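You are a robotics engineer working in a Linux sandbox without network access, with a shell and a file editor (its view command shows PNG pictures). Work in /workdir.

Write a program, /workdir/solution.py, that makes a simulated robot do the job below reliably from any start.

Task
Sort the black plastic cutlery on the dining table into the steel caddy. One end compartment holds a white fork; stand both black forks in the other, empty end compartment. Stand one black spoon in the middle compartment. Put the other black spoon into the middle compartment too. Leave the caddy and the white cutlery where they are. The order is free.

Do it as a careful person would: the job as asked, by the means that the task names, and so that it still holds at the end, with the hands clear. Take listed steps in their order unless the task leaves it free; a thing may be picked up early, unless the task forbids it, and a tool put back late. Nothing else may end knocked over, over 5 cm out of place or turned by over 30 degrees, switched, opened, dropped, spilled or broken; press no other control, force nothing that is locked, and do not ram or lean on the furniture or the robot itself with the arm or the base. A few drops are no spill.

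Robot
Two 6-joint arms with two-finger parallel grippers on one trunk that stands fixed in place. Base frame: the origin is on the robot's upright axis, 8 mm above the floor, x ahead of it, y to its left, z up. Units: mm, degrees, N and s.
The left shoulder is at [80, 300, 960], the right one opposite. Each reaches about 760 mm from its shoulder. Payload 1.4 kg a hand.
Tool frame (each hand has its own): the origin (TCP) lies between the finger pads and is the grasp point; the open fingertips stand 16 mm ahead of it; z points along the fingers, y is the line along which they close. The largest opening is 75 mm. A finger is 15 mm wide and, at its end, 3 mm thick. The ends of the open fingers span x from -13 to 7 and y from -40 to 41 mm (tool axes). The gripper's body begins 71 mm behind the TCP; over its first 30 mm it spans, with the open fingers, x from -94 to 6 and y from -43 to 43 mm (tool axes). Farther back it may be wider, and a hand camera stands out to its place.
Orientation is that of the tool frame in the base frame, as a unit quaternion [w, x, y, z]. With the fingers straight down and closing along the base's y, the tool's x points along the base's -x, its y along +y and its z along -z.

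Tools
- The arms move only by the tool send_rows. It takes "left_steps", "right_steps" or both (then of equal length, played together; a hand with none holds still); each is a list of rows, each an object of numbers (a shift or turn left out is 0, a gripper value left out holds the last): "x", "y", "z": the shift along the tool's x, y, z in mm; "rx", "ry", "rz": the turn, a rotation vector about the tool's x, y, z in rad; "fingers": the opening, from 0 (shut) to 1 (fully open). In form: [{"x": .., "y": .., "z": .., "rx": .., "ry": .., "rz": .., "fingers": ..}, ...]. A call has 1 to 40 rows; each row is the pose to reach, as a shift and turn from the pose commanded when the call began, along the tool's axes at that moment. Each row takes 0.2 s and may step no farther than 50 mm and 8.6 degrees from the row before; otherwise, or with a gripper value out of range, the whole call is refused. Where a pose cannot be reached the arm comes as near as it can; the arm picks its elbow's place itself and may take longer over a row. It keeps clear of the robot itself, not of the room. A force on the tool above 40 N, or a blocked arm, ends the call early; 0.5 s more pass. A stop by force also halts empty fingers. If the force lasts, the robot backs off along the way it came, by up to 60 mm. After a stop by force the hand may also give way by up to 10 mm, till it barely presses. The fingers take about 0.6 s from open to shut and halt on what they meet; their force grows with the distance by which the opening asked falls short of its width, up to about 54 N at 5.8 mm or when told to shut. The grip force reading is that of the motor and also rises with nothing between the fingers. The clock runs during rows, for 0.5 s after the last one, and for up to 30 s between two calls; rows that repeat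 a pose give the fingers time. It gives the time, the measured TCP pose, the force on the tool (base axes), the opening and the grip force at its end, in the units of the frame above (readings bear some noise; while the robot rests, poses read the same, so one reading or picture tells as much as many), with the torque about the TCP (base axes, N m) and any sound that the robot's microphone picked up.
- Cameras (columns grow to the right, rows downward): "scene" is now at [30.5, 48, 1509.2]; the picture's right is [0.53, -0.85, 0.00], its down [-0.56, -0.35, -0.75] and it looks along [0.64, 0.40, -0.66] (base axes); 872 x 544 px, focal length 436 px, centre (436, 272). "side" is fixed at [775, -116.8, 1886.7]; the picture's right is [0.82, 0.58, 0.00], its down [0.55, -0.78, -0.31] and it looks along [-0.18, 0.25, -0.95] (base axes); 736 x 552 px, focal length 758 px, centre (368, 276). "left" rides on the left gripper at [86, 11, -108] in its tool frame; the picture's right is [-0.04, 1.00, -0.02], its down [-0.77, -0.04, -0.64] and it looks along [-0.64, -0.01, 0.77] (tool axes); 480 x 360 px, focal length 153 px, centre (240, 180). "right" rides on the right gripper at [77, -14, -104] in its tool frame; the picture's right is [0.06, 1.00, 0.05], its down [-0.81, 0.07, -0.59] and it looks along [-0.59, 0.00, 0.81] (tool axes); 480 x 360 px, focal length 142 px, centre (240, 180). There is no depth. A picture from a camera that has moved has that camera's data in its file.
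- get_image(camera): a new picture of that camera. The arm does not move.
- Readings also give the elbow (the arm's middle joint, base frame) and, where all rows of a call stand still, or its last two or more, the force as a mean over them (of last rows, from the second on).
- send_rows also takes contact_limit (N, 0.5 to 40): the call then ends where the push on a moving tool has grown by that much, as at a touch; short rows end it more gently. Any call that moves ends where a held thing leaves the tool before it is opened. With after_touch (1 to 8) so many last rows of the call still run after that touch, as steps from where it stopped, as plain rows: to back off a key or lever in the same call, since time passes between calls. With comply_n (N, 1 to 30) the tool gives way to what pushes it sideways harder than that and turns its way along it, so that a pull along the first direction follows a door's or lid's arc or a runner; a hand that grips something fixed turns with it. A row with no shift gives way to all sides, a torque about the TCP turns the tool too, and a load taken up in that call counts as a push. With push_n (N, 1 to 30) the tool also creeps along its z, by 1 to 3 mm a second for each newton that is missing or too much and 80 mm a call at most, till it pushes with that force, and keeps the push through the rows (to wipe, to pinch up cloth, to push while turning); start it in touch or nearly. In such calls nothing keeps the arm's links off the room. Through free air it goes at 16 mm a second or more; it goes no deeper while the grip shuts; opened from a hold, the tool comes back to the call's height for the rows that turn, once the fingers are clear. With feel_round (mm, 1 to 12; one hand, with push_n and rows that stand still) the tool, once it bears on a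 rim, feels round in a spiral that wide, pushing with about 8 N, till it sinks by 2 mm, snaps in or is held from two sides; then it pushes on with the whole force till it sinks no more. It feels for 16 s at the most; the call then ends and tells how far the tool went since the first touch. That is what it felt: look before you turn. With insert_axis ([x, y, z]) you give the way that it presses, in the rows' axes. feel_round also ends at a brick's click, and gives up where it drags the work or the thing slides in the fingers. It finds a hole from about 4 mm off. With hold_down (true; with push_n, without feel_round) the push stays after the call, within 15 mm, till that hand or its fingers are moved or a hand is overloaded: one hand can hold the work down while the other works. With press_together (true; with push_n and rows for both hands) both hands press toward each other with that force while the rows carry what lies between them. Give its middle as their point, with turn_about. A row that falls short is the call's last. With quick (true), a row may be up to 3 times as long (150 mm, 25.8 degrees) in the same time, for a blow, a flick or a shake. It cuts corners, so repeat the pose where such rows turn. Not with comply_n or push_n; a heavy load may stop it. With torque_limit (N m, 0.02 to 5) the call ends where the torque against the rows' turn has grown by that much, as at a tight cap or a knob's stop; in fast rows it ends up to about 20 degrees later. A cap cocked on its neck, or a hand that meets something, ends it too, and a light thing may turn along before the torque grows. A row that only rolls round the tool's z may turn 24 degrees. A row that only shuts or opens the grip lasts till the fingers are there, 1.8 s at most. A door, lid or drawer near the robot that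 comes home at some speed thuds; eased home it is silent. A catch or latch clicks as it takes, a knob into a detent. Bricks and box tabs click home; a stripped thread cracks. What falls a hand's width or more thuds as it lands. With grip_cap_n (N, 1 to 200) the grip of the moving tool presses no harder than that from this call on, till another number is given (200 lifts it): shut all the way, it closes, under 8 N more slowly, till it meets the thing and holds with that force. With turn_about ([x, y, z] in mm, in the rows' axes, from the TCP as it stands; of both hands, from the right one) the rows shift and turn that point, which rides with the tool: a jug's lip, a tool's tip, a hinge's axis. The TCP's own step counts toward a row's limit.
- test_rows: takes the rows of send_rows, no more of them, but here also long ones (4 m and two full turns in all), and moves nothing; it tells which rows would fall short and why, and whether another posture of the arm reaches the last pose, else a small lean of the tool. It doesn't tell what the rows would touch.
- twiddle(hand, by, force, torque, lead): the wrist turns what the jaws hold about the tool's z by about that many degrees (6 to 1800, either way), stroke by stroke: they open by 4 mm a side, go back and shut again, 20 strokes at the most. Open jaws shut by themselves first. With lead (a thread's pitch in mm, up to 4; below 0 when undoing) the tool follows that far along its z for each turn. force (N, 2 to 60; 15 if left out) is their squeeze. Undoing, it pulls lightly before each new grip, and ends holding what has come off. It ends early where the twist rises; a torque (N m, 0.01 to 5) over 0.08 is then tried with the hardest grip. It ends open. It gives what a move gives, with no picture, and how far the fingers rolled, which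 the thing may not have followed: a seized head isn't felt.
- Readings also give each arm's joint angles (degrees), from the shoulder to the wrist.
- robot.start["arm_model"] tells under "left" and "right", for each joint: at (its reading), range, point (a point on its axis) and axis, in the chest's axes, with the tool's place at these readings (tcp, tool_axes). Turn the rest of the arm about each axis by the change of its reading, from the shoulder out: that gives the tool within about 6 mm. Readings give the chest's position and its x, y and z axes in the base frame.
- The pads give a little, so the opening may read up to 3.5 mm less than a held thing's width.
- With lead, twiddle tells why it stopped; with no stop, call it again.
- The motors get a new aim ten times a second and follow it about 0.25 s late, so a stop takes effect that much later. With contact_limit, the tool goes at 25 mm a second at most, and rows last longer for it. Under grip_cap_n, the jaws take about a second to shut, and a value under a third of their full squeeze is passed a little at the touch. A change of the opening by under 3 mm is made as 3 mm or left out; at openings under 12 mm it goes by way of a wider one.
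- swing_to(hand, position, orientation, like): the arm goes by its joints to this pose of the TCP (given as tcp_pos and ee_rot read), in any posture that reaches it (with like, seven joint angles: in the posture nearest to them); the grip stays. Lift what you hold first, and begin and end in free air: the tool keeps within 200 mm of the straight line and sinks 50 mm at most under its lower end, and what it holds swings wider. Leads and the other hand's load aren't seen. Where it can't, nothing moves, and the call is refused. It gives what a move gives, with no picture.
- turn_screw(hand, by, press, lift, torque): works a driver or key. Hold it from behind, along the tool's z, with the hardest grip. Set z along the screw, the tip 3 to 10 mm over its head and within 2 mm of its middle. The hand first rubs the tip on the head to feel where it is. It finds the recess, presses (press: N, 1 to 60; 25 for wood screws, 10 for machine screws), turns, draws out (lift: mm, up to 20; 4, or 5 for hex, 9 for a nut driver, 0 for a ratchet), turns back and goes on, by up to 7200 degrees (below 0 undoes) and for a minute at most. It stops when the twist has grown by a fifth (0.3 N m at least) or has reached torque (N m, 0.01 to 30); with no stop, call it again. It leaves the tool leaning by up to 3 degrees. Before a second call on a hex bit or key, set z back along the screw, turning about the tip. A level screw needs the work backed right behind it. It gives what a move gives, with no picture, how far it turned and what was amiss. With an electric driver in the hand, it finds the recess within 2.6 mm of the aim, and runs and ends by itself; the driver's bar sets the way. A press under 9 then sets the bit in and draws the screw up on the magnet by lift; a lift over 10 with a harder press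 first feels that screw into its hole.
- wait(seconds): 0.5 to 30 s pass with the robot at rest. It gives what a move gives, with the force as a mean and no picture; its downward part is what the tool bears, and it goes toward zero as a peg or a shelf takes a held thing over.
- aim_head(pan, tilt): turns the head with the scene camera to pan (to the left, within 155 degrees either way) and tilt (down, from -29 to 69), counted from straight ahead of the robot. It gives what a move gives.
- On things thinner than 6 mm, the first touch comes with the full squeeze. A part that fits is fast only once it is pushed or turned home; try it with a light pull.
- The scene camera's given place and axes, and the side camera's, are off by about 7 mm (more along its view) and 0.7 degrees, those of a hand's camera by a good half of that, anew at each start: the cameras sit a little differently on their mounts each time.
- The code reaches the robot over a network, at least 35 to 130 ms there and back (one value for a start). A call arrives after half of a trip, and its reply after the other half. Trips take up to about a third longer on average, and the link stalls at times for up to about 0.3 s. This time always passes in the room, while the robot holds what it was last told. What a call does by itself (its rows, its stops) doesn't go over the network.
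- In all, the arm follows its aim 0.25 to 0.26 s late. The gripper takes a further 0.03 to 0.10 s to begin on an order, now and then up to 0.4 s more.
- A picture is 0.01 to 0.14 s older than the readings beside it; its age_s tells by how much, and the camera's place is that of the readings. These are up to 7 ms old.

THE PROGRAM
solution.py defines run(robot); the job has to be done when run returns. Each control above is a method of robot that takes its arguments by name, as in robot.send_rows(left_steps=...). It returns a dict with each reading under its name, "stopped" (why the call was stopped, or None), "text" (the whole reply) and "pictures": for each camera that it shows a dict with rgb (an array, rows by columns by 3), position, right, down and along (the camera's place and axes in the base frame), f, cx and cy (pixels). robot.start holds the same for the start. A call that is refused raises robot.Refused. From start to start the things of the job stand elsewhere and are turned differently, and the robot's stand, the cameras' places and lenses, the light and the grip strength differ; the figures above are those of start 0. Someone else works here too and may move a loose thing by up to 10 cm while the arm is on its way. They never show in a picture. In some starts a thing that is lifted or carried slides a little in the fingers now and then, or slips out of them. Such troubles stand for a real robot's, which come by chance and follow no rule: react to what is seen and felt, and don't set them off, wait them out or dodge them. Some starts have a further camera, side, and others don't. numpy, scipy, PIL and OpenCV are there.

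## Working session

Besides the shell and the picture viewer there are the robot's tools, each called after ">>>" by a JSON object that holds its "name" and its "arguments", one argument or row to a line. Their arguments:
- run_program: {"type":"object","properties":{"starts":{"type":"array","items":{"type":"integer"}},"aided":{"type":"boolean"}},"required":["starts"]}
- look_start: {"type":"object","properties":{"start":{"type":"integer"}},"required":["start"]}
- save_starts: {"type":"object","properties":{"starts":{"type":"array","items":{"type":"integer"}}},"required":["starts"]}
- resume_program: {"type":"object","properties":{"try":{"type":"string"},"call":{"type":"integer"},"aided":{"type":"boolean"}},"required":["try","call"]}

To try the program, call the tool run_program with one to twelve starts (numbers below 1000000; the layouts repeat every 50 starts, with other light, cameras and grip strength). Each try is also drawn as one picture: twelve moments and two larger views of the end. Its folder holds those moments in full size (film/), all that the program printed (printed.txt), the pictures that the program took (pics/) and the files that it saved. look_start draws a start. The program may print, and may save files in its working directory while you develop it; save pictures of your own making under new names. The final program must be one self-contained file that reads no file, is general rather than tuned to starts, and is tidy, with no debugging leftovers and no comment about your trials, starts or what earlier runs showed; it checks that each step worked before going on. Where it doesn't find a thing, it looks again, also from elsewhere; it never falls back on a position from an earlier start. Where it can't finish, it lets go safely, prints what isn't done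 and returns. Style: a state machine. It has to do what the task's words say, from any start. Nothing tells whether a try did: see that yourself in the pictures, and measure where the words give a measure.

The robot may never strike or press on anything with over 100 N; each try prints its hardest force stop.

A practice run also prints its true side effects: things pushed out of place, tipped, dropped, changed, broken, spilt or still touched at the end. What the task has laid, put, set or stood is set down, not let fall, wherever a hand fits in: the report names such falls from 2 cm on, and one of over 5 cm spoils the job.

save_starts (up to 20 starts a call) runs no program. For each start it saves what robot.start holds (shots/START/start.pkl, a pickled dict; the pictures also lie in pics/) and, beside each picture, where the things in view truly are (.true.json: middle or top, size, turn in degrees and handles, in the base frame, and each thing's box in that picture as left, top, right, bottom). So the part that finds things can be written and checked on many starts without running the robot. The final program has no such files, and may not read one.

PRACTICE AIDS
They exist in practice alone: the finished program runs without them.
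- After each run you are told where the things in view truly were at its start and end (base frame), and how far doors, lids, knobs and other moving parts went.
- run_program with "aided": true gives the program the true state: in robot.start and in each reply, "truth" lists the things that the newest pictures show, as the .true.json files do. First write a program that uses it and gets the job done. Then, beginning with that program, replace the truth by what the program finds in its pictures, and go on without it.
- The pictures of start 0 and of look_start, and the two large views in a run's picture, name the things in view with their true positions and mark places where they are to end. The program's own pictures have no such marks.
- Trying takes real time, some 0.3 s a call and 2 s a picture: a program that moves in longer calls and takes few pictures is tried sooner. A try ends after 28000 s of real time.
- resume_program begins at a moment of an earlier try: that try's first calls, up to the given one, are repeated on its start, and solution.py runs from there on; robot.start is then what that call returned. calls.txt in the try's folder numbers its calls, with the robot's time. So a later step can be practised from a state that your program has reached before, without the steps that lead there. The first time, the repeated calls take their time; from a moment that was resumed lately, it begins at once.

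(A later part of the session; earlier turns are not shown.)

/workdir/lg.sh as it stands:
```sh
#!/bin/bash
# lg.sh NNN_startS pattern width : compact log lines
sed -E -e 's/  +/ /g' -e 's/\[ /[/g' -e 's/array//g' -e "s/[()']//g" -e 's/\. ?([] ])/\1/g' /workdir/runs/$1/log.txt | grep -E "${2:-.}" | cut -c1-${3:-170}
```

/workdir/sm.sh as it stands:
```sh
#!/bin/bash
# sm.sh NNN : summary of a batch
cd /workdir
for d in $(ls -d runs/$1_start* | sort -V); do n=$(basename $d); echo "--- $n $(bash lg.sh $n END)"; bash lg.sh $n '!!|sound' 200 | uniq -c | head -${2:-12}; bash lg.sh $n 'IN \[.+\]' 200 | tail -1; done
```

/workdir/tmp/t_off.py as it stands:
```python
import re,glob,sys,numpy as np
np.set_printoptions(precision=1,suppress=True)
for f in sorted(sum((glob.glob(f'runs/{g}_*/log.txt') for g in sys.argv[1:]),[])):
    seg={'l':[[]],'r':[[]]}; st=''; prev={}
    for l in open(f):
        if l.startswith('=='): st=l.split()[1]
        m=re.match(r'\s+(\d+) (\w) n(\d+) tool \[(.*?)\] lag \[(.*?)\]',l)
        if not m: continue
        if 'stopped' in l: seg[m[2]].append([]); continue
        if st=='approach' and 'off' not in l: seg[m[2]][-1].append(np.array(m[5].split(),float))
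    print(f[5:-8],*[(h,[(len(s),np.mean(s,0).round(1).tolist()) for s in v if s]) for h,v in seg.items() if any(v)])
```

>>> {"name": "run_program", "arguments": {
  "starts": [70,52,55,68,79,100,54,56,57,58,59,76],
  "aided": true
}}

```text
start 70: the program ran to its end; ended at 405 s after 253 calls; force stops 0; side effects: none; picture: runs/033_start70/film.png
truly, at the start (base frame, mm): plastic fork middle [664.0, 27.0, 811.0], turned -173.0 degrees; left caddy compartment top [744.0, 145.0, 815.0], turned -14.0 degrees; plastic fork middle [530.0, 109.0, 811.0], turned -178.0 degrees; plastic spoon middle [732.0, 320.0, 811.0], turned 168.0 degrees; middle caddy compartment top [805.0, 130.0, 815.0], turned -14.0 degrees; plastic spoon middle [483.0, 275.0, 811.0], turned -83.0 degrees; plastic fork middle [794.0, -183.0, 811.0], turned 94.0 degrees; plastic fork middle [811.0, -156.0, 809.0], turned 97.0 degrees; cutlery caddy middle [805.0, 130.0, 871.0], turned -14.0 degrees
truly, at the end (base frame, mm): plastic fork middle [724.0, 173.0, 902.0], turned 166.0 degrees; left caddy compartment top [743.0, 145.0, 815.0], turned -14.0 degrees; plastic fork middle [713.0, 129.0, 901.0], turned 176.0 degrees; plastic spoon middle [787.0, 159.0, 898.0], turned 130.0 degrees; middle caddy compartment top [804.0, 130.0, 815.0], turned -14.0 degrees; plastic spoon middle [776.0, 112.0, 898.0], turned -156.0 degrees

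start 52: the program ran to its end; ended at 446 s after 286 calls; force stops 0; side effects: none; picture: runs/033_start52/film.png
truly, at the start (base frame, mm): plastic fork middle [632.0, -92.0, 817.0], turned 74.0 degrees; left caddy compartment top [733.0, 90.0, 821.0], turned 13.0 degrees; plastic fork middle [543.0, 67.0, 817.0], turned -144.0 degrees; plastic spoon middle [621.0, 226.0, 817.0], turned -75.0 degrees; middle caddy compartment top [793.0, 103.0, 821.0], turned 13.0 degrees; plastic spoon middle [503.0, 284.0, 817.0], turned 65.0 degrees; plastic fork middle [773.0, -184.0, 817.0], turned 93.0 degrees; plastic fork middle [790.0, -156.0, 815.0], turned 96.0 degrees; plastic fork middle [806.0, -151.0, 823.0], turned 68.0 degrees; cutlery caddy middle [793.0, 103.0, 877.0], turned 13.0 degrees
truly, at the end (base frame, mm): plastic fork middle [714.0, 62.0, 907.0], turned -168.0 degrees; left caddy compartment top [733.0, 90.0, 821.0], turned 13.0 degrees; plastic fork middle [703.0, 106.0, 906.0], turned 175.0 degrees; plastic spoon middle [777.0, 73.0, 903.0], turned -179.0 degrees; middle caddy compartment top [793.0, 103.0, 821.0], turned 13.0 degrees; plastic spoon middle [766.0, 121.0, 903.0], turned 149.0 degrees

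start 55: the program ran to its end; ended at 472 s after 295 calls; force stops 0; side effects: none; picture: runs/033_start55/film.png
truly, at the start (base frame, mm): plastic fork middle [611.0, -15.0, 827.0], turned 37.0 degrees; left caddy compartment top [767.0, 192.0, 831.0], turned 14.0 degrees; plastic fork middle [631.0, 122.0, 827.0], turned 16.0 degrees; plastic spoon middle [620.0, 256.0, 827.0], turned 165.0 degrees; middle caddy compartment top [829.0, 207.0, 831.0], turned 14.0 degrees; plastic spoon middle [568.0, 189.0, 827.0], turned -15.0 degrees; cutlery caddy middle [829.0, 207.0, 889.0], turned 14.0 degrees
truly, at the end (base frame, mm): plastic fork middle [749.0, 162.0, 919.0], turned -165.0 degrees; left caddy compartment top [767.0, 192.0, 831.0], turned 14.0 degrees; plastic fork middle [738.0, 209.0, 918.0], turned 173.0 degrees; plastic spoon middle [802.0, 225.0, 915.0], turned 162.0 degrees; middle caddy compartment top [829.0, 207.0, 831.0], turned 14.0 degrees; plastic spoon middle [817.0, 175.0, 915.0], turned 171.0 degrees

start 68: the program ran to its end; ended at 456 s after 283 calls; force stops 0; side effects: none; picture: runs/033_start68/film.png
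truly, at the start (base frame, mm): plastic fork middle [614.0, 54.0, 792.0], turned -110.0 degrees; left caddy compartment top [728.0, 247.0, 796.0], turned 0.0 degrees; plastic fork middle [617.0, 176.0, 792.0], turned 145.0 degrees; plastic spoon middle [681.0, 417.0, 792.0], turned 95.0 degrees; middle caddy compartment top [784.0, 246.0, 796.0], turned 0.0 degrees; plastic spoon middle [494.0, 317.0, 792.0], turned -68.0 degrees; cutlery caddy middle [784.0, 246.0, 846.0], turned 0.0 degrees; plastic fork middle [842.0, 268.0, 872.0], turned 97.0 degrees
truly, at the end (base frame, mm): plastic fork middle [704.0, 267.0, 874.0], turned 171.0 degrees; left caddy compartment top [727.0, 247.0, 796.0], turned 0.0 degrees; plastic fork middle [703.0, 228.0, 874.0], turned -169.0 degrees; plastic spoon middle [763.0, 269.0, 871.0], turned 131.0 degrees; middle caddy compartment top [784.0, 246.0, 796.0], turned 0.0 degrees; plastic spoon middle [762.0, 226.0, 871.0], turned -132.0 degrees

start 79: the program ran to its end; ended at 456 s after 285 calls; force stops 0; side effects: none; picture: runs/033_start79/film.png
truly, at the start (base frame, mm): plastic fork middle [572.0, -108.0, 789.0], turned 50.0 degrees; left caddy compartment top [763.0, 150.0, 793.0], turned 7.0 degrees; plastic fork middle [642.0, 96.0, 789.0], turned 39.0 degrees; plastic spoon middle [667.0, 403.0, 789.0], turned 166.0 degrees; middle caddy compartment top [824.0, 157.0, 793.0], turned 7.0 degrees; plastic spoon middle [569.0, 257.0, 789.0], turned -85.0 degrees
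truly, at the end (base frame, mm): plastic fork middle [738.0, 125.0, 877.0], turned -173.0 degrees; left caddy compartment top [761.0, 150.0, 793.0], turned 6.0 degrees; plastic fork middle [766.0, 186.0, 874.0], turned 55.0 degrees; plastic spoon middle [796.0, 177.0, 874.0], turned 116.0 degrees; middle caddy compartment top [821.0, 157.0, 793.0], turned 6.0 degrees; plastic spoon middle [801.0, 129.0, 874.0], turned -123.0 degrees

start 100: the program ran to its end; ended at 502 s after 281 calls; force stops 0; side effects: none; picture: runs/033_start100/film.png
truly, at the start (base frame, mm): plastic fork middle [664.0, 0.0, 800.0], turned -31.0 degrees; left caddy compartment top [762.0, 179.0, 804.0], turned -9.0 degrees; plastic fork middle [630.0, 155.0, 800.0], turned 87.0 degrees; plastic spoon middle [770.0, 310.0, 800.0], turned -164.0 degrees; middle caddy compartment top [819.0, 170.0, 804.0], turned -9.0 degrees; plastic spoon middle [547.0, 365.0, 800.0], turned 102.0 degrees; plastic fork middle [787.0, -119.0, 800.0], turned 91.0 degrees; cutlery caddy middle [819.0, 170.0, 856.0], turned -9.0 degrees
truly, at the end (base frame, mm): plastic fork middle [736.0, 161.0, 883.0], turned -168.0 degrees; left caddy compartment top [761.0, 179.0, 804.0], turned -9.0 degrees; plastic fork middle [742.0, 204.0, 884.0], turned 166.0 degrees; plastic spoon middle [795.0, 152.0, 880.0], turned -162.0 degrees; middle caddy compartment top [818.0, 170.0, 804.0], turned -9.0 degrees; plastic spoon middle [801.0, 196.0, 880.0], turned 139.0 degrees

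start 54: the program ran to its end; ended at 366 s after 202 calls; force stops 0; side effects: none; picture: runs/033_start54/film.png
truly, at the start (base frame, mm): plastic fork middle [274.0, -280.0, 745.0], turned -105.0 degrees; left caddy compartment top [493.0, -99.0, 749.0], turned -15.0 degrees; plastic fork middle [362.0, -103.0, 745.0], turned -139.0 degrees; plastic spoon middle [488.0, 116.0, 745.0], turned -41.0 degrees; middle caddy compartment top [548.0, -114.0, 749.0], turned -15.0 degrees; plastic spoon middle [308.0, 89.0, 745.0], turned 133.0 degrees; plastic fork middle [502.0, -367.0, 745.0], turned 86.0 degrees; plastic fork middle [521.0, -344.0, 743.0], turned 89.0 degrees; plastic fork middle [536.0, -341.0, 751.0], turned 61.0 degrees; plastic spoon middle [541.0, -375.0, 751.0], turned 62.0 degrees; plastic fork middle [549.0, -339.0, 745.0], turned 83.0 degrees; plastic spoon middle [579.0, -346.0, 750.0], turned 107.0 degrees; plastic spoon middle [596.0, -303.0, 745.0], turned 96.0 degrees; plastic fork middle [575.0, -403.0, 745.0], turned 94.0 degrees; cutlery caddy middle [548.0, -114.0, 800.0], turned -15.0 degrees; plastic fork middle [599.0, -409.0, 748.0], turned 71.0 degrees
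truly, at the end (base frame, mm): plastic fork middle [477.0, -72.0, 828.0], turned 164.0 degrees; plastic fork middle [466.0, -114.0, 828.0], turned 172.0 degrees; plastic spoon middle [522.0, -131.0, 825.0], turned -149.0 degrees; middle caddy compartment top [548.0, -114.0, 749.0], turned -15.0 degrees; plastic spoon middle [534.0, -86.0, 825.0], turned 130.0 degrees

start 56: the program ran to its end; ended at 325 s after 198 calls; force stops 0; side effects: none; picture: runs/033_start56/film.png
truly, at the start (base frame, mm): plastic fork middle [473.0, -179.0, 734.0], turned -116.0 degrees; left caddy compartment top [506.0, -22.0, 738.0], turned -10.0 degrees; plastic fork middle [281.0, 7.0, 734.0], turned 87.0 degrees; plastic spoon middle [483.0, 137.0, 734.0], turned 62.0 degrees; middle caddy compartment top [563.0, -32.0, 738.0], turned -10.0 degrees; plastic spoon middle [371.0, 148.0, 734.0], turned 96.0 degrees; plastic fork middle [521.0, -298.0, 734.0], turned 87.0 degrees; plastic fork middle [540.0, -275.0, 732.0], turned 89.0 degrees; plastic fork middle [555.0, -272.0, 740.0], turned 61.0 degrees; plastic spoon middle [560.0, -306.0, 740.0], turned 62.0 degrees; plastic fork middle [568.0, -270.0, 734.0], turned 83.0 degrees; plastic spoon middle [598.0, -276.0, 738.0], turned 108.0 degrees; plastic fork middle [594.0, -333.0, 734.0], turned 94.0 degrees; plastic fork middle [618.0, -339.0, 738.0], turned 72.0 degrees; plastic spoon middle [614.0, -234.0, 734.0], turned 97.0 degrees; plastic fork middle [632.0, -325.0, 741.0], turned 45.0 degrees
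truly, at the end (base frame, mm): plastic fork middle [478.0, -38.0, 818.0], turned -168.0 degrees; left caddy compartment top [505.0, -22.0, 738.0], turned -10.0 degrees; plastic fork middle [486.0, 4.0, 818.0], turned 167.0 degrees; plastic spoon middle [546.0, -7.0, 814.0], turned 127.0 degrees; middle caddy compartment top [563.0, -32.0, 738.0], turned -10.0 degrees; plastic spoon middle [551.0, -49.0, 807.0], turned 170.0 degrees

start 57: the program ran to its end; ended at 381 s after 226 calls; force stops 0; side effects: none; picture: runs/033_start57/film.png
truly, at the start (base frame, mm): plastic fork middle [460.0, -119.0, 753.0], turned 31.0 degrees; left caddy compartment top [540.0, 126.0, 757.0], turned 0.0 degrees; plastic fork middle [479.0, 40.0, 753.0], turned -89.0 degrees; plastic spoon middle [430.0, 302.0, 753.0], turned -45.0 degrees; middle caddy compartment top [598.0, 126.0, 757.0], turned 0.0 degrees; plastic spoon middle [327.0, 293.0, 753.0], turned -90.0 degrees; plastic fork middle [589.0, -168.0, 753.0], turned 98.0 degrees; cutlery caddy middle [598.0, 126.0, 809.0], turned 0.0 degrees; plastic fork middle [603.0, -142.0, 751.0], turned 101.0 degrees; plastic fork middle [618.0, -135.0, 759.0], turned 72.0 degrees; plastic fork middle [655.0, 147.0, 834.0], turned 91.0 degrees; plastic spoon middle [630.0, -168.0, 759.0], turned 73.0 degrees; plastic fork middle [630.0, -131.0, 753.0], turned 95.0 degrees; plastic fork middle [668.0, -189.0, 753.0], turned 106.0 degrees; small flowered vase middle [594.0, 529.0, 782.0], turned -4.0 degrees; plastic spoon middle [661.0, -131.0, 758.0], turned 119.0 degrees
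truly, at the end (base frame, mm): plastic fork middle [517.0, 146.0, 837.0], turned 175.0 degrees; plastic fork middle [520.0, 102.0, 835.0], turned -164.0 degrees; plastic spoon middle [589.0, 104.0, 826.0], turned 179.0 degrees; middle caddy compartment top [598.0, 126.0, 757.0], turned 0.0 degrees; plastic spoon middle [577.0, 147.0, 833.0], turned 156.0 degrees

start 58: the program ran to its end; ended at 399 s after 241 calls; force stops 0; side effects: none; picture: runs/033_start58/film.png
truly, at the start (base frame, mm): plastic fork middle [459.0, -221.0, 743.0], turned 145.0 degrees; left caddy compartment top [564.0, -111.0, 747.0], turned -7.0 degrees; plastic fork middle [387.0, -119.0, 743.0], turned -19.0 degrees; plastic spoon middle [573.0, 65.0, 743.0], turned -118.0 degrees; middle caddy compartment top [626.0, -118.0, 747.0], turned -7.0 degrees; plastic spoon middle [426.0, 138.0, 743.0], turned 112.0 degrees; plastic fork middle [555.0, -389.0, 743.0], turned 86.0 degrees; plastic fork middle [575.0, -366.0, 741.0], turned 87.0 degrees; plastic fork middle [590.0, -363.0, 749.0], turned 60.0 degrees; plastic spoon middle [595.0, -398.0, 749.0], turned 61.0 degrees; plastic fork middle [603.0, -362.0, 743.0], turned 82.0 degrees; plastic spoon middle [633.0, -368.0, 748.0], turned 107.0 degrees; plastic spoon middle [650.0, -326.0, 743.0], turned 96.0 degrees; plastic fork middle [628.0, -426.0, 743.0], turned 93.0 degrees; cutlery caddy middle [626.0, -118.0, 802.0], turned -7.0 degrees; plastic fork middle [649.0, -432.0, 747.0], turned 74.0 degrees
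truly, at the end (base frame, mm): plastic fork middle [536.0, -131.0, 832.0], turned -165.0 degrees; left caddy compartment top [564.0, -111.0, 747.0], turned -7.0 degrees; plastic fork middle [542.0, -84.0, 832.0], turned 168.0 degrees; plastic spoon middle [600.0, -140.0, 828.0], turned -169.0 degrees; middle caddy compartment top [625.0, -118.0, 747.0], turned -7.0 degrees; plastic spoon middle [606.0, -91.0, 828.0], turned 132.0 degrees

start 59: the program ran to its end; ended at 453 s after 256 calls; force stops 0; side effects: none; picture: runs/033_start59/film.png
truly, at the start (base frame, mm): plastic fork middle [363.0, -225.0, 742.0], turned -15.0 degrees; left caddy compartment top [530.0, -18.0, 746.0], turned -10.0 degrees; plastic fork middle [360.0, -79.0, 742.0], turned -4.0 degrees; plastic spoon middle [586.0, 106.0, 742.0], turned -142.0 degrees; middle caddy compartment top [587.0, -29.0, 746.0], turned -10.0 degrees; plastic spoon middle [374.0, 153.0, 742.0], turned 73.0 degrees; plastic fork middle [547.0, -301.0, 742.0], turned 88.0 degrees; plastic fork middle [565.0, -278.0, 740.0], turned 90.0 degrees; plastic fork middle [581.0, -274.0, 747.0], turned 62.0 degrees; plastic spoon middle [586.0, -308.0, 748.0], turned 63.0 degrees; plastic fork middle [594.0, -273.0, 742.0], turned 84.0 degrees; plastic spoon middle [623.0, -278.0, 746.0], turned 109.0 degrees; plastic fork middle [620.0, -335.0, 742.0], turned 95.0 degrees; plastic fork middle [644.0, -340.0, 745.0], turned 73.0 degrees; plastic spoon middle [639.0, -236.0, 742.0], turned 98.0 degrees; plastic fork middle [658.0, -326.0, 749.0], turned 46.0 degrees
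truly, at the end (base frame, mm): plastic fork middle [503.0, -35.0, 826.0], turned 171.0 degrees; left caddy compartment top [530.0, -18.0, 746.0], turned -10.0 degrees; plastic fork middle [511.0, 8.0, 826.0], turned 162.0 degrees; plastic spoon middle [581.0, -8.0, 815.0], turned 162.0 degrees; middle caddy compartment top [587.0, -29.0, 746.0], turned -10.0 degrees; plastic spoon middle [563.0, -48.0, 822.0], turned -159.0 degrees

start 76: the program ran to its end; ended at 408 s after 245 calls; force stops 0; side effects: none; picture: runs/033_start76/film.png
truly, at the start (base frame, mm): plastic fork middle [627.0, -353.0, 803.0], turned -129.0 degrees; left caddy compartment top [721.0, -190.0, 807.0], turned -22.0 degrees; plastic fork middle [512.0, -242.0, 803.0], turned -94.0 degrees; plastic spoon middle [676.0, -68.0, 803.0], turned 1.0 degrees; middle caddy compartment top [777.0, -212.0, 807.0], turned -22.0 degrees; plastic spoon middle [538.0, 44.0, 803.0], turned 84.0 degrees; cutlery caddy middle [777.0, -212.0, 861.0], turned -22.0 degrees; plastic fork middle [739.0, -489.0, 803.0], turned 89.0 degrees; plastic fork middle [758.0, -464.0, 801.0], turned 91.0 degrees; plastic fork middle [774.0, -460.0, 809.0], turned 63.0 degrees; plastic fork middle [789.0, -457.0, 803.0], turned 85.0 degrees; plastic spoon middle [781.0, -496.0, 809.0], turned 64.0 degrees; slotted basket middle [791.0, 506.0, 857.0], turned 10.0 degrees; plastic spoon middle [821.0, -463.0, 808.0], turned 110.0 degrees; plastic fork middle [836.0, -212.0, 888.0], turned 80.0 degrees
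truly, at the end (base frame, mm): plastic fork middle [712.0, -158.0, 889.0], turned 157.0 degrees; left caddy compartment top [721.0, -189.0, 807.0], turned -22.0 degrees; plastic fork middle [693.0, -204.0, 888.0], turned 173.0 degrees; plastic spoon middle [767.0, -178.0, 886.0], turned 162.0 degrees; middle caddy compartment top [777.0, -212.0, 807.0], turned -22.0 degrees; plastic spoon middle [751.0, -224.0, 886.0], turned -160.0 degrees
```

```bash
cd /workdir && bash sm.sh 033 20; python3 tmp/t_off.py 033
```

```text
--- 033_start52 END cpu 74 grasps 8 setbacks 1
      1 !! carry: stopped in row 11 left hand: the held thing left the tool; the commanded pose is now the measured one
 IN [f, [-89., -23., 98], 96, 0, f, [-90., 23., 97], 97, 1, s, [-25., -26., 94], 96, 1, s, [-25., 23., 94], 96, 4]
--- 033_start54 END cpu 68 grasps 6 setbacks 1
      1 !! approach: the piece is not where it was
 IN [f, [-80., 21., 87], 98, 1, f, [-79., -22., 87], 98, 0, s, [-21., -24., 84], 93, 2, s, [-21., 23., 84], 94, 1]
--- 033_start55 END cpu 86 grasps 8 setbacks 0
 IN [f, [-87., -27., 99], 97, 0, f, [-87., 21., 98], 100, 0, s, [-21., 21., 95], 97, 2, s, [-18., -31., 95], 99, 1]
--- 033_start56 END cpu 62 grasps 5 setbacks 0
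 IN [f, [-83., -21., 88], 94, 1, f, [-82., 22., 88], 97, 0, s, [-21., 21., 84], 95, 2, s, [-9., -20., 77], 113, -8]
--- 033_start57 END cpu 69 grasps 6 setbacks 2
      1 !! lift: the fork does not sit right in the fingers
      1 !! carry: stopped in row 1 left hand: the held thing left the tool; the commanded pose is now the measured one
 IN [f, [-80., 18., 89], 96, 0, f, [-78., -26., 87], 101, 0, s, [-9., -24., 78], 113, -8, s, [-20., 19., 85], 95, 2]
--- 033_start58 END cpu 76 grasps 7 setbacks 1
      1 !! approach: the piece is not where it was
 IN [f, [-86., -24., 95], 96, 1, f, [-86., 24., 95], 96, 0, s, [-22., -25., 91], 96, 2, s, [-22., 24., 91], 95, 3]
--- 033_start59 END cpu 86 grasps 8 setbacks 2
      1 !! approach: the piece is not where it was
      1 !! lift: the fingers have no hold of the fork
 IN [f, [-82., -21., 89], 96, 0, f, [-82., 22., 89], 98, 1, s, [-10., 19., 78], 113, -7, s, [-20., -24., 85], 96, 2]
--- 033_start68 END cpu 89 grasps 8 setbacks 0
 IN [f, [-81., 18., 87], 95, 0, f, [-82., -21., 87], 94, 0, s, [-22., 21., 84], 93, 2, s, [-23., -22., 84], 93, 2]
--- 033_start70 END cpu 68 grasps 7 setbacks 0
 IN [f, [-86., 22., 98], 94, 1, f, [-86., -23., 97], 96, 1, s, [-22., 24., 94], 94, 3, s, [-21., -24., 94], 95, 3]
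--- 033_start76 END cpu 76 grasps 7 setbacks 0
 IN [f, [-84., 27., 91], 101, -1, f, [-85., -23., 90], 102, -1, s, [-26., 28., 88], 95, 1, s, [-23., -20., 88], 98, 3]
--- 033_start79 END cpu 80 grasps 8 setbacks 2
      1 !! lower: stopped in row 4 left hand: the held thing left the tool; the commanded pose is now the measured one
      1 !! lift: stopped in row 5 right hand: the held thing left the tool; the commanded pose is now the measured one
 IN [f, [-88., -23., 97], 93, 0, f, [-53., 35., 94], 101, 1, s, [-24., 22., 94], 92, 2, s, [-25., -26., 94], 93, 3]
--- 033_start100 END cpu 103 grasps 10 setbacks 1
      1 !! approach: the piece is not where it was
 IN [f, [-79., -20., 89], 98, 1, f, [-80., 24., 90], 95, 0, s, [-20., -19., 86], 97, 2, s, [-21., 26., 86], 95, 3]
033_start100 ('l', [(20, [0.0, 0.8, 4.9])])
033_start52 ('l', [(10, [-0.6, 1.0, 2.9]), (4, [-0.1, 1.2, 4.5])]) ('r', [(2, [0.4, 1.6, 5.3])])
033_start54 ('l', [(6, [-0.2, -0.8, 3.5])]) ('r', [(6, [-0.2, -0.5, 3.7])])
033_start55 ('l', [(14, [0.3, 0.3, 4.5])]) ('r', [(2, [-0.1, 1.6, 0.4])])
033_start56 ('l', [(4, [1.1, 1.4, 3.2])]) ('r', [(6, [1.4, -0.2, 5.1])])
033_start57 ('l', [(6, [1.0, 0.6, 3.9]), (2, [1.0, 0.4, 4.5])]) ('r', [(4, [0.7, -0.1, 2.4])])
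033_start58 ('l', [(8, [0.7, -1.0, 4.1])]) ('r', [(6, [1.3, -1.3, 2.6])])
033_start59 ('l', [(10, [1.4, 0.0, 5.2])]) ('r', [(6, [2.2, 0.4, 4.6])])
033_start68 ('l', [(14, [0.6, 0.1, 5.3])]) ('r', [(2, [1.5, -1.5, 8.0])])
033_start70 ('l', [(14, [0.0, -0.2, 3.6])])
033_start76 ('l', [(2, [1.7, 0.0, -3.5])]) ('r', [(12, [0.0, -0.4, 5.0])])
033_start79 ('l', [(10, [0.7, -0.4, 4.0]), (2, [-0.6, 3.7, 4.6])]) ('r', [(2, [3.6, -1.0, 2.5]), (2, [2.2, 0.2, 5.8])])
```

```bash
cd /workdir && bash lg.sh 033_start79 '' 170 | grep -vE 'out of sight|fingers:|scene (fork|spoon)' | grep -B16 -A9 -m1 '!! lower'; echo; bash lg.sh 033_start59 '' 170 | grep -vE 'out of sight|scene |fingers:|(left|right) spoon' | grep -B20 -A12 -m1 '!! lift' | grep -E 'cost|fork[0-9]|n2|table'; echo;  bash lg.sh 033_start57 '' 170 | grep -vE 'out of sight|scene |fingers:|(left|right) spoon' | grep -B8 -A4 -m1 '!! lift'
```

```text
 170 l n18 tool [659.6 66.4 198.8] lag [-1.5 1.1 5.4] 0.3 w 24.8 tip [-208.2 -52.7 66.5] 
 171 left caddy: ok n27 0.98 sur 1 [821.2 156.4 6.7] z 778.4 s 1.046 ERR [0.2 -0.6 -4.8] 0.7 0.0
 171 left held: ok n42 0.66 sur 0 [2.7 -0 1.5 0.8 -3.6 0.1] ERR [0.1 -1.3 -3.1] -0.1 -0.3
 172 l n8 tool [710.1 167.2 307.9] lag [-1.9 -4.3 0.5] 0.6 w 24.8 tip [-67.4 17.2 175.1] 
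 cost 1.7 seat [-3 5.2] head 0 q [-16.3 36.5 68.8 -11.7 -23.3 -9.6] [-15.1 48.9 75 -20 -20.9 -13.1]
== aim t=281.4
 173 scene caddy: ok n32 0.99 sur 0 [821.1 156.4 6.7] z 778.5 s 1.046 ERR [0.1 -0.6 -4.7] 0.7 0.0
 174 left held: ok n42 0.76 sur 0 [2.5 0 2 0.8 -5.1 -0.1] ERR [-0.3 -0.7 -3.2] 1.0 1.0
 175 l n2 tool [710 169.1 304.9] lag [-3.8 -2.9 3.5] 0.6 w 24.8 tip [-67.3 19 171.8] off [-1.6 -2.4 -2.8] 0.4 
 176 l n3 tool [717 171.3 270.5] lag [-3.3 -0.8 5] 0.4 w 24.8 tip [-65.7 20.1 135.8] off [0.6 -0.8 -4.1] 0.5 
 cost 1.7 seat [-3 5.2] head 0 q [-16.2 36.8 66.8 -8.4 -23 -10] [-15 49 73.5 -17 -20.5 -13.4]
== lower t=284.2
 177 l n5 tool [721.8 170.2 237.3] lag [-2.7 -2 6.3] 0.6 w 24.8 tip [-65.7 19.4 101.3] off [0.5 -2.5 -3.1] 0.5 
 178 l n5 tool [722.1 170.2 208.4] lag [-1.5 -2.3 10.2] 0.7 w 24.8 tip [-69.8 18 71.6] off [2.1 -2.5 1.6] 0.2 
 179 l n5 tool [720.1 169.7 176.3] lag [-1.4 -2.2 9.1] 0.7 w 24.8 tip [-76.4 18.4 38.6] off [1.2 -2.9 -0.5] 0.3 
 182 l n4 tool [722.6 170.9 159.9] lag [0.1 -0.6 0] 0.1 w 0.0 tip [-75.5 18.5 22] off [1 -2 1.5] 0.3 {stopped: stopped in row 4 left hand: the held thing left the tool; t
!! lower: stopped in row 4 left hand: the held thing left the tool; the commanded pose is now the measured one
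== recover t=292.3
 183 l n2 tool [722.7 171.2 160] lag [0.2 -0.2 0.1] 0.1 w 35.0 tip [-75.3 18.9 22.1] 
== retire t=293.4
 184 l n5 tool [701.7 175.5 181.7] lag [2.9 -0.8 -6.4] 0.5 w 35.0 off [-1.4 0.5 -3.3] 0.3 
 185 l n4 tool [699.8 178.7 225.9] lag [1.2 -1.7 -13.1] 1.1 w 35.0 off [-1.9 3.2 -0.7] 0.2 
 186 l n21 tool [361.4 296.4 739.5] lag [1.5 -0.9 1.3] 0.7 w 35.0 
== survey t=301.3
 187 scene caddy: ok n45 0.92 sur 0 [821.1 156.4 6.7] z 778.5 s 1.046
 table 778.5 1.046 caddy [821.1 156.4 6.7] [0, [572., -104., 50]] [0, 0.93, 0.86, 0, 0.93, 0.0, 2, 0.82, 0.43]

 table 735.9 1.003 caddy [588.4 -28.7 349.8] [0, [361., -79., -4]] [0, 1.08, 0.95, 0, 0.87, 0.0, 0, 0.8, 0.0]
 cost 15.1 right fork [360.7 -78.9 -3.8] pad [5 0 8] z [0 0 -100] x -1 spot [378.4, -82.8], -75 q [32.9 44.8 96.7 37.2 -0 37.2] cpu 1.5
 169 r n26 tool [366.6 -76.7 131.4] lag [3.2 2.5 5.4] 1.3 w 39.6 
 170 right fork0: ok n74 0.95 sur 2 [360.1 -78.1 -3.6] z 735.9 s 1.003 ERR [0.1 0.9 -0] 0.4 0.0
 172 right fork0: ok n66 0.88 sur 1 [360.6 -78.2 -3.8] z 736.0 s 1.003 ERR [0.6 0.8 0] 0.2 0.0
 174 right fork0: ok n61 0.87 sur 0 [360.1 -78.3 -3.8] z 736.0 s 1.003 ERR [0.1 0.7 -0] 0.2 0.0
 175 r n2 tool [363.1 -78.4 31] lag [-0.4 0.8 4.6] 0.4 w 26.8 off [-0.1 0.1 0.7] 0.4 
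 176 r n2 tool [365.7 -76.3 28.5] lag [5 4.3 7.2] 1.3 w 26.8 off [2.5 2.2 1.7] 0.7 
 177 r n2 tool [368.3 -75.2 26.7] lag [8.5 6.6 9.6] 2.5 w 26.8 off [5.2 3.2 3.3] 1.5 
 178 r n2 tool [369.7 -73.6 26] lag [12.6 9.2 13.3] 3.6 w 26.8 off [6.6 4.9 6.2] 1.8 
 179 r n2 tool [370.5 -72.6 22] lag [13 9.7 13.7] 3.6 w 0.0 tip [-287.8 -91 6.9] 
 180 r n2 tool [370.5 -72.6 22] lag [13 9.7 13.7] 3.6 w 0.0 tip [-287.8 -91 6.9] 
 181 r n2 tool [370.4 -72.6 21.9] lag [12.9 9.7 13.6] 3.6 w 18.0 tip [-287.9 -91.1 6.8] 
 184 r n26 tool [353.5 -296.8 779.6] lag [6.8 0.9 -5.9] 1.4 w 18.0 
 table 737.6 0.998 caddy [587.1 -28.7 349.7] [0, [361., -65., 1]] [0, 1.06, 0.93, 0, 0.88, 0.0, 0, 0.8, 0.42]
 cost 15.2 left fork [361.1 -65.2 0.7] pad [5 0 8] z [0 0 -100] x -1 spot [377.1, -56.7], -75 q [-47.3 63.7 58.9 54.5 1 -46.9] cpu 1.5

 175 l n2 tool [437.5 -41 16.5] lag [5.3 -2.1 23.1] 2.0 w 41.6 off [0.5 0.2 10] 1.2 
 176 l n2 tool [437 -40.7 16.9] lag [4.8 -1.8 23.4] 2.0 w 24.2 tip [-226 -279.7 5.7] 
 177 l n2 tool [436.7 -40.6 17] lag [4.5 -1.7 23.4] 2.0 w 23.7 tip [-226.3 -279.6 5.7] 
== lift t=302.2
 178 l n4 tool [436.7 -40.2 42.5] lag [-4.1 2.4 -8.5] 1.1 w 23.7 tip [-226.2 -279.3 31.3] off [0 0.4 0.5] 0.1 
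 179 l n4 tool [438.2 -40.4 87.7] lag [-3.5 1.5 -8.6] 1.3 w 24.4 tip [-224.6 -279.6 76.7] off [1.4 -0.1 0.3] 0.2 
 180 left held: FAIL n56 0.32 sur 1 [0 0 0 0 0 0] ERR [-6 -7.6 63.8] 0.2 -4.8
 180 left held: FAIL n56 0.43 sur 1 [0 0 0 0 0 0] ERR [-6 -7.6 63.8] 0.2 -4.8
!! lift: the fork does not sit right in the fingers
== recover t=305.0
== carry t=305.0
 183 l n18 tool [440.2 -40.4 94.4] lag [-0.1 -0.2 0] 0.0 w 0.0 tip [-223.8 -278.9 83.3] {stopped: stopped in row 1 left hand: the held thing left the tool; the commanded 
!! carry: stopped in row 1 left hand: the held thing left the tool; the commanded pose is now the measured one
```

```bash
cd /workdir && cat build.sh && wc -l parts/*.py && bash build.sh final && wc -l solution.py && awk 'length>120' solution.py | wc -l
```

```text
#!/bin/bash
# build.sh dev|final
cd /workdir
if [ "$1" = final ]; then cat parts/[1-8]*.py | grep -v '# DEV$' > solution.py; else cat parts/[1-9]*.py > solution.py; fi
python3 -m py_compile solution.py && wc -l solution.py
  192 parts/10_geometry.py
  141 parts/20_shapes.py
  192 parts/30_vision.py
  110 parts/40_belief.py
  125 parts/50_arm.py
  253 parts/60_world.py
  232 parts/70_planner.py
  305 parts/80_sorter.py
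  105 parts/99_dev.py
 1655 total
1540 solution.py
1540 solution.py
0
```

```bash
cd /workdir && cat parts/10_geometry.py parts/20_shapes.py
```

```text
"""Sort the black forks and spoons into the steel caddy, handles down.

The head camera finds the caddy and the cutlery. Their outlines are then fitted in every
picture, which refines one estimate of the table, the things and the errors of the arms and
cameras. Each piece is pinched by the sides of its head, turned upright and lowered to the floor
of its compartment. A piece that cannot be taken that way is first laid down in a better place.
The states are the methods of Sorter. Units are mm, degrees and N; poses are 4 x 4 matrices.
"""
import contextlib
import itertools
from dataclasses import dataclass

import cv2
import numpy as np
from scipy import ndimage
from scipy.spatial.transform import Rotation


# ---------------------------------------------------------------- geometry

def shift(x=0.0, y=0.0, z=0.0):
    offset = np.stack(np.broadcast_arrays(x, y, z), -1)
    pose = np.tile(np.eye(4), offset.shape[:-1] + (1, 1))
    pose[..., :3, 3] = offset
    return pose


def spin(axis, degrees):
    angle = np.radians(degrees)
    i, j = {"x": (1, 2), "y": (2, 0), "z": (0, 1)}[axis]
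    pose = np.tile(np.eye(4), np.shape(angle) + (1, 1))
    pose[..., i, i] = pose[..., j, j] = np.cos(angle)
    pose[..., j, i] = np.sin(angle)
    pose[..., i, j] = -np.sin(angle)
    return pose


def enlarge(scale):
    return np.diag([scale, scale, scale, 1.0])


def from_six(six):
    """Pose from a shift and a rotation vector in degrees."""
    pose = shift(*six[:3])
    pose[:3, :3] = cv2.Rodrigues(np.radians(np.asarray(six[3:], float)))[0]
    return pose


def to_six(pose):
    return np.r_[pose[:3, 3], Rotation.from_matrix(pose[:3, :3]).as_rotvec(degrees=True)]


def between(start, goal):
    """The goal pose in the frame of the start pose."""
    return np.linalg.inv(start) @ goal


def steps_apart(start, goal, length, angle):
    """How many steps of this length and angle lie between two poses."""
    step = to_six(between(start, goal))
    return max(norm(step[:3]) / length, norm(step[3:]) / angle)


def line(start, goal, length, angle):
    """Poses that lead straight to the goal, in steps of at most this length and angle."""
    step, count = to_six(between(start, goal)), int(steps_apart(start, goal, length, angle)) + 1
    return [start @ from_six(step * k / count) for k in range(1, count + 1)]


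def apply(pose, points):
    return np.asarray(points) @ np.swapaxes(pose[..., :3, :3], -1, -2) + pose[..., None, :3, 3]


def place(pose, balls):
    """Like apply, for rows of x, y, z and radius."""
    points = apply(pose, balls[..., :3])
    return np.concatenate([points, np.broadcast_to(balls[..., 3:], points.shape[:-1] + (1,))], -1)


def norm(v):
    return np.linalg.norm(v, axis=-1)


def unit(v):
    return v / np.maximum(norm(v), 1e-9)[..., None]


def wrap(degrees):
    return (degrees + 180.0) % 360.0 - 180.0


def bearing(v):
    return np.degrees(np.arctan2(v[1], v[0]))


def combinations(*values):
    """One array per argument, which together list all combinations."""
    return np.array(list(itertools.product(*values)), float).T


def resample(corners, step):
    """Evenly spaced rows along a polyline; the first three columns set the distance."""
    corners = np.asarray(corners, float)
    run = np.r_[0, np.cumsum(norm(np.diff(corners[:, :3], axis=0)))]
    at = np.linspace(0, run[-1], int(np.ceil(run[-1] / step)) + 1)
    return np.stack([np.interp(at, run, column) for column in corners.T], -1)


def box_distance(points, low, high):
    outside = np.maximum(np.asarray(low) - points, points - np.asarray(high))
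    return norm(np.maximum(outside, 0)) + np.minimum(outside.max(-1), 0)


def segment_distance(points, a, b):
    share = np.clip((points - a) @ (b - a) / ((b - a) @ (b - a)), 0, 1)
    return norm(points - a - share[..., None] * (b - a))


def prism_distance(sideways, above):
    """Distance to an upright prism, from the distances to its outline and to its top."""
    return box_distance(np.stack([sideways, above], -1), -np.inf, 0.0)


class Kinematics:
    """One arm: yaw, three parallel pitch joints, a side bend and a roll."""
    OFFSET, UPPER, FORE, FORE_SKEW, WRIST = 20.0, 264.0, 252.2, -13.77, 74.0
    TOOL = np.array([44.0, 0.0, 166.3])
    JOINT_STIFFNESS = 80000.0  # N mm / rad, at the shoulder and the elbow

    def __init__(self, model, chest):
        self.sign = np.sign(model["axis"][0][2])
        self.root = np.array([*model["point"][0][:2], model["point"][1][2]]) + chest
        ends = np.array([self.joints(side) for side in np.array(model["range"]).T])
        self.low, self.high = ends.min(0), ends.max(0)
        self.low[2] = 12.0 - self.FORE_SKEW  # keep the elbow bent
        self.low[0], self.high[0] = sorted(np.sign(self.root[1]) * np.array([-71, 140]))  # and clear of the trunk

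    def joints(self, reading):
        q, s = reading, self.sign
        return np.array([s * q[0], q[1], q[3], q[4], s * (q[5] - 90.0), s * q[6]])

    def chain(self, joints):
        """Frames at the shoulder, the elbow, the two wrist joints and the tool."""
        q = np.moveaxis(np.asarray(joints, float), -1, 0)
        shoulder = shift(*self.root) @ spin("z", q[0]) @ shift(x=self.OFFSET)
        elbow = shoulder @ spin("y", q[1]) @ shift(z=self.UPPER)
        wrist = elbow @ spin("y", q[2] + self.FORE_SKEW) @ shift(z=self.FORE)
        hand = wrist @ spin("y", q[3] - self.FORE_SKEW) @ shift(z=self.WRIST)
        return shoulder, elbow, wrist, hand, hand @ spin("x", q[4]) @ spin("z", q[5]) @ shift(*self.TOOL)

    def forward(self, joints):
        return self.chain(joints)[-1]

    def inverse(self, pose):
        """Joint angles for tool poses, regardless of the limits; the arm is stretched where it falls short."""
        hand = pose[..., :3, 3] - pose[..., :3, :3] @ self.TOOL - self.root
        yaw = np.arctan2(hand[..., 1], hand[..., 0])
        local = spin("z", -np.degrees(yaw)) @ pose
        bend = np.arcsin(np.clip(-local[..., 1, 2], -1, 1))
        pitch = np.arctan2(local[..., 0, 2], local[..., 2, 2]) % (2 * np.pi)
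        roll = np.arctan2(local[..., 1, 0], local[..., 1, 1])
        out = norm(hand[..., :2]) - self.OFFSET - self.WRIST * np.sin(pitch)
        up = hand[..., 2] - self.WRIST * np.cos(pitch)
        cosine = (out ** 2 + up ** 2 - self.UPPER ** 2 - self.FORE ** 2) / (2 * self.UPPER * self.FORE)
        fold = np.arccos(np.clip(cosine, -1, np.cos(np.radians(9))))
        shoulder = np.arctan2(out, up) - np.arctan2(self.FORE * np.sin(fold), self.UPPER + self.FORE * np.cos(fold))
        elbow = fold - np.radians(self.FORE_SKEW)
        return np.degrees(np.stack([yaw, shoulder, elbow, pitch - shoulder - elbow, bend, roll], -1))

    def slack(self, joints):
        """Degrees left to the nearest joint limit; negative where the arm cannot go."""
        return np.minimum(joints - self.low, self.high - joints).min(-1)

    @staticmethod
    def sag(joints):
        """How far the joints yield to the arm's own weight, unseen by the motors."""
        q = np.radians(np.moveaxis(joints, -1, 0))
        pitch, none = q[1] + q[2] + q[3], np.zeros_like(q[0])
        return np.stack([none, 0.56 * np.sin(q[1]), none, 1.2 * np.sin(pitch), np.cos(pitch) * np.sin(q[4]), none], -1)

    def dead_band(self, joints):
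        """How far friction, which grows with the load, lets each joint trail its command."""
        shoulder, elbow, _, hand, _ = self.chain(joints)
        reach, forearm = (norm(hand[:2, 3] - joint[:2, 3]) for joint in (shoulder, elbow))
        return np.array([0.2, 0.1 + 0.0015 * reach, 0.28 + 0.0005 * forearm, 0.18, 0.27, 0.25])

    def give(self, joints):
        """How far the tool yields to an upward push, in mm per N."""
        shoulder, elbow, _, _, tool = self.chain(joints)
        return sum(norm(tool[:2, 3] - joint[:2, 3]) ** 2 for joint in (shoulder, elbow)) / self.JOINT_STIFFNESS


# ---------------------------------------------------------------- shapes, at scale 1
# A "part" is a convex body given by balls, as rows of x, y, z and radius.

@dataclass
class Outline:
    """Points on the border of a dark thing, with directions along it and out of it."""
    points: np.ndarray
    along: np.ndarray
    out: np.ndarray
    black: np.ndarray  # the lightest tone that the thing is known to have there, as a share of white

    @classmethod
    def of_ring(cls, points, black=0.0):
        along = unit(np.roll(points, -1, 0) - np.roll(points, 1, 0))
        return cls(points, along, np.cross(along, [0, 0, 1]), np.full(len(points), black))

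    def __getitem__(self, keep):
        return Outline(*(rows[keep] for rows in vars(self).values()))

    def __add__(self, other):
        return Outline(*(np.concatenate(pair) for pair in zip(vars(self).values(), vars(other).values())))


class Cutlery:
    """The shape of a piece as it lies: x runs from the handle to the head, z up from the table."""
    MID_HEIGHT = 6.0

    def __init__(self, kind, head, solid_to, x, half_width, height):
        self.kind, self.head, self.solid_to = kind, head, solid_to
        self.profile = np.array([x, half_width, height], float)
        self.end, self.tip = x[-1], np.array([x[0], 0, height[0] + 1.7])
        side = self.side(np.r_[x[:2], np.arange(x[2], self.end, 4.0)])
        ring = Outline.of_ring(np.vstack([side * [1, -1, 1], side[::-1]]))
        self.outline = ring[ring.points[:, 0] < solid_to + 18]
        x, radius, z = self.side(np.linspace(-self.end + 4, self.end - 6, 14)).T
        self.spine = np.c_[x, 0 * x, z, radius]

    def face_down(self, top, slope):
        x, half_width, height = self.profile
        return Cutlery(self.kind, self.head, self.solid_to, x, half_width, top + slope * x - height)

    def side(self, x):
        """Rows of x, half width and height."""
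        return np.stack([np.interp(x, self.profile[0], row) for row in self.profile], -1)

    def silhouette(self, points, eye):
        """How much the piece covers these points at its mid height, seen from the eye; tines cover about half."""
        above = self.side(points[..., 0])[..., 2:] - self.MID_HEIGHT
        x, y, _ = np.moveaxis(points + (eye - points) * above / eye[2], -1, 0)
        inside = (np.abs(y) < self.side(x)[..., 1]) & (np.abs(x) < self.end)
        return inside * np.where(x > self.solid_to, np.interp(x, [self.solid_to, self.end + 1], [0.65, 0.3]), 1.0)


FORK = Cutlery("fork", head=48.5, solid_to=47.0,
               x=[-80.5, -78.5, -74, -68, -46, -22, -2, 12, 18, 21.5, 25.5, 29.5, 33.5, 38, 46, 62, 80.5],
               half_width=[2.5, 5, 6.1, 6.5, 6, 5, 4.1, 4.1, 4.5, 5.4, 7.7, 9.5, 10.7, 11.7, 12.1, 11.3, 9.7],
               height=[1.3, 1.3, 1.5, 2, 4.3, 7.7, 10.2, 10.2, 9, 7.8, 6.2, 4.4, 2.8, 1.8, 1.8, 5.5, 11])
SPOON = Cutlery("spoon", head=51.0, solid_to=76.7,
                x=[-76.7, -75, -71, -64, -51, -31, -11, 5, 17, 21, 25, 29, 33, 41, 49, 57, 65, 73, 76.7],
                half_width=[2.5, 4.4, 5.9, 6.4, 6.3, 5.4, 4.4, 3.7, 3.9, 4.5, 6.2, 9.8, 13, 15.9, 16.9, 15.8,
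                            13.1, 7.9, 2],
                height=[1.3, 1.3, 1.5, 2, 3.5, 6.8, 9.6, 10.6, 10.3, 10.3, 10.3, 10.5, 11, 11.5, 11.5, 11.5,
                        11.5, 11.5, 11.5])
FACE_UP = FORK, SPOON
FACE_DOWN = FORK.face_down(11.0, 0.09), SPOON.face_down(12.0, 0.005)
SHAPES = FACE_UP + FACE_DOWN


class Caddy:
    """Its frame lies on the table under its middle, with x toward the white fork's end."""
    HALF, CORNER, HEIGHT, BAND = np.array([90.2, 43.9]), 20.6, 122.0, 4.5
    FLOOR, WALL, DIVIDER, CELL, HALF_CELL = 9.5, 5.0, 101.0, 57.5, 26.5
    MIDDLE = {"spoon": 0.0, "fork": -CELL}

    @classmethod
    def sideways(cls, points):
        """Distance from the outer wall, seen from above."""
        core = cls.HALF - cls.CORNER
        return box_distance(points[..., :2], -core, core) - cls.CORNER

    @classmethod
    def room(cls, points, middle):
        """How far points lie inside the walls of the compartment around this x."""
        return np.minimum(np.where(points[..., 2] < cls.HEIGHT, -cls.sideways(points) - cls.WALL, np.inf),
                          np.where(points[..., 2] < cls.DIVIDER, cls.HALF_CELL - abs(points[..., 0] - middle), np.inf))

    @classmethod
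    def ring(cls, z):
        angle = np.radians(np.arange(1, 362, 4))
        way = np.c_[np.cos(angle), np.sin(angle)]
        flat = np.sign(way) * (cls.HALF - cls.CORNER) + cls.CORNER * way
        return resample(np.c_[flat, np.full(len(flat), z)], 8.0)[:-1]

    @classmethod
    def part(cls):
        return np.pad(np.vstack([cls.ring(0.0), cls.ring(cls.HEIGHT)]), ((0, 0), (0, 1)))

    @classmethod
    def outline(cls, eye):
        """The borders of the black rim and foot, as seen from a point in the caddy's frame."""
        top, band = (Outline.of_ring(cls.ring(z), black=0.19) for z in (cls.HEIGHT, cls.HEIGHT - cls.BAND))
        foot = Outline.of_ring(cls.ring(0.0))
        facing = np.sum(foot.out * unit(eye - foot.points), -1)
        return top[facing <= 0] + band[facing > 0] + foot[facing > 0.15]


class Gripper:
    """The hand in its tool frame."""
    OPENING = 75.0
    PAD = shift(-2.0, 0.0, 8.0)
    FINGER = resample([(7, -70, 26), (7, -45, 22), (7, -10, 7), (7, 16, 3), (-5, 16, 3), (-16, 4, 5),
                       (-36, -25, 14), (-60, -40, 20), (-94, -54, 26), (-94, -70, 26), (7, -70, 26)], 11.0)
    BODY = np.vstack([resample([(6, -43, z, 3), (6, 43, z, 3), (-94, 43, z, 3), (-94, -43, z, 3), (6, -43, z, 3)], 31.0)
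                      for z in (-71, -101)])
    WRIST = resample([(-44, 0, -110, 32), (-44, 0, -166, 40)], 30.0)

    @classmethod
    def tips(cls, opening):
        return np.array([(x, y, 16.0) for x in (7, -5) for y in (-opening / 2 - 3, opening / 2 + 3)])

    @classmethod
    def parts(cls, opening):
        x, z, thickness = cls.FINGER.T
        fingers = [np.vstack([np.c_[x, side * (opening / 2 + share * thickness), z, 0 * x] for share in (0, 1)])
                   for side in (1, -1)]
        return [*fingers, cls.BODY, cls.WRIST]

    @classmethod
    def outline(cls, opening):
        """The fingers' ends as the hand's own camera sees them."""
        edges = []
        for mirror in np.array([(1, 1, 1), (1, -1, 1)]):
            for corners, step, out in (([(7, 2.9, 14), (7, 7.2, -10), (7, 19.6, -40)], 5.0, (0, 1, 0)),
                                       ([(-7.1, 0, 12), (-14.3, 0, 4), (-33, 0, -25)], 6.0, (0, -1, 0)),
                                       ([(7, 1, 16), (7, 2, 16)], 0.5, (0, 0, 1))):
                points = (resample(corners, step) + [0, opening / 2, 0]) * mirror
                along = unit(np.gradient(points, axis=0))
                edges.append(Outline(points, along, 0 * points + out * mirror, np.zeros(len(points))))
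        return sum(edges[1:], edges[0])
```

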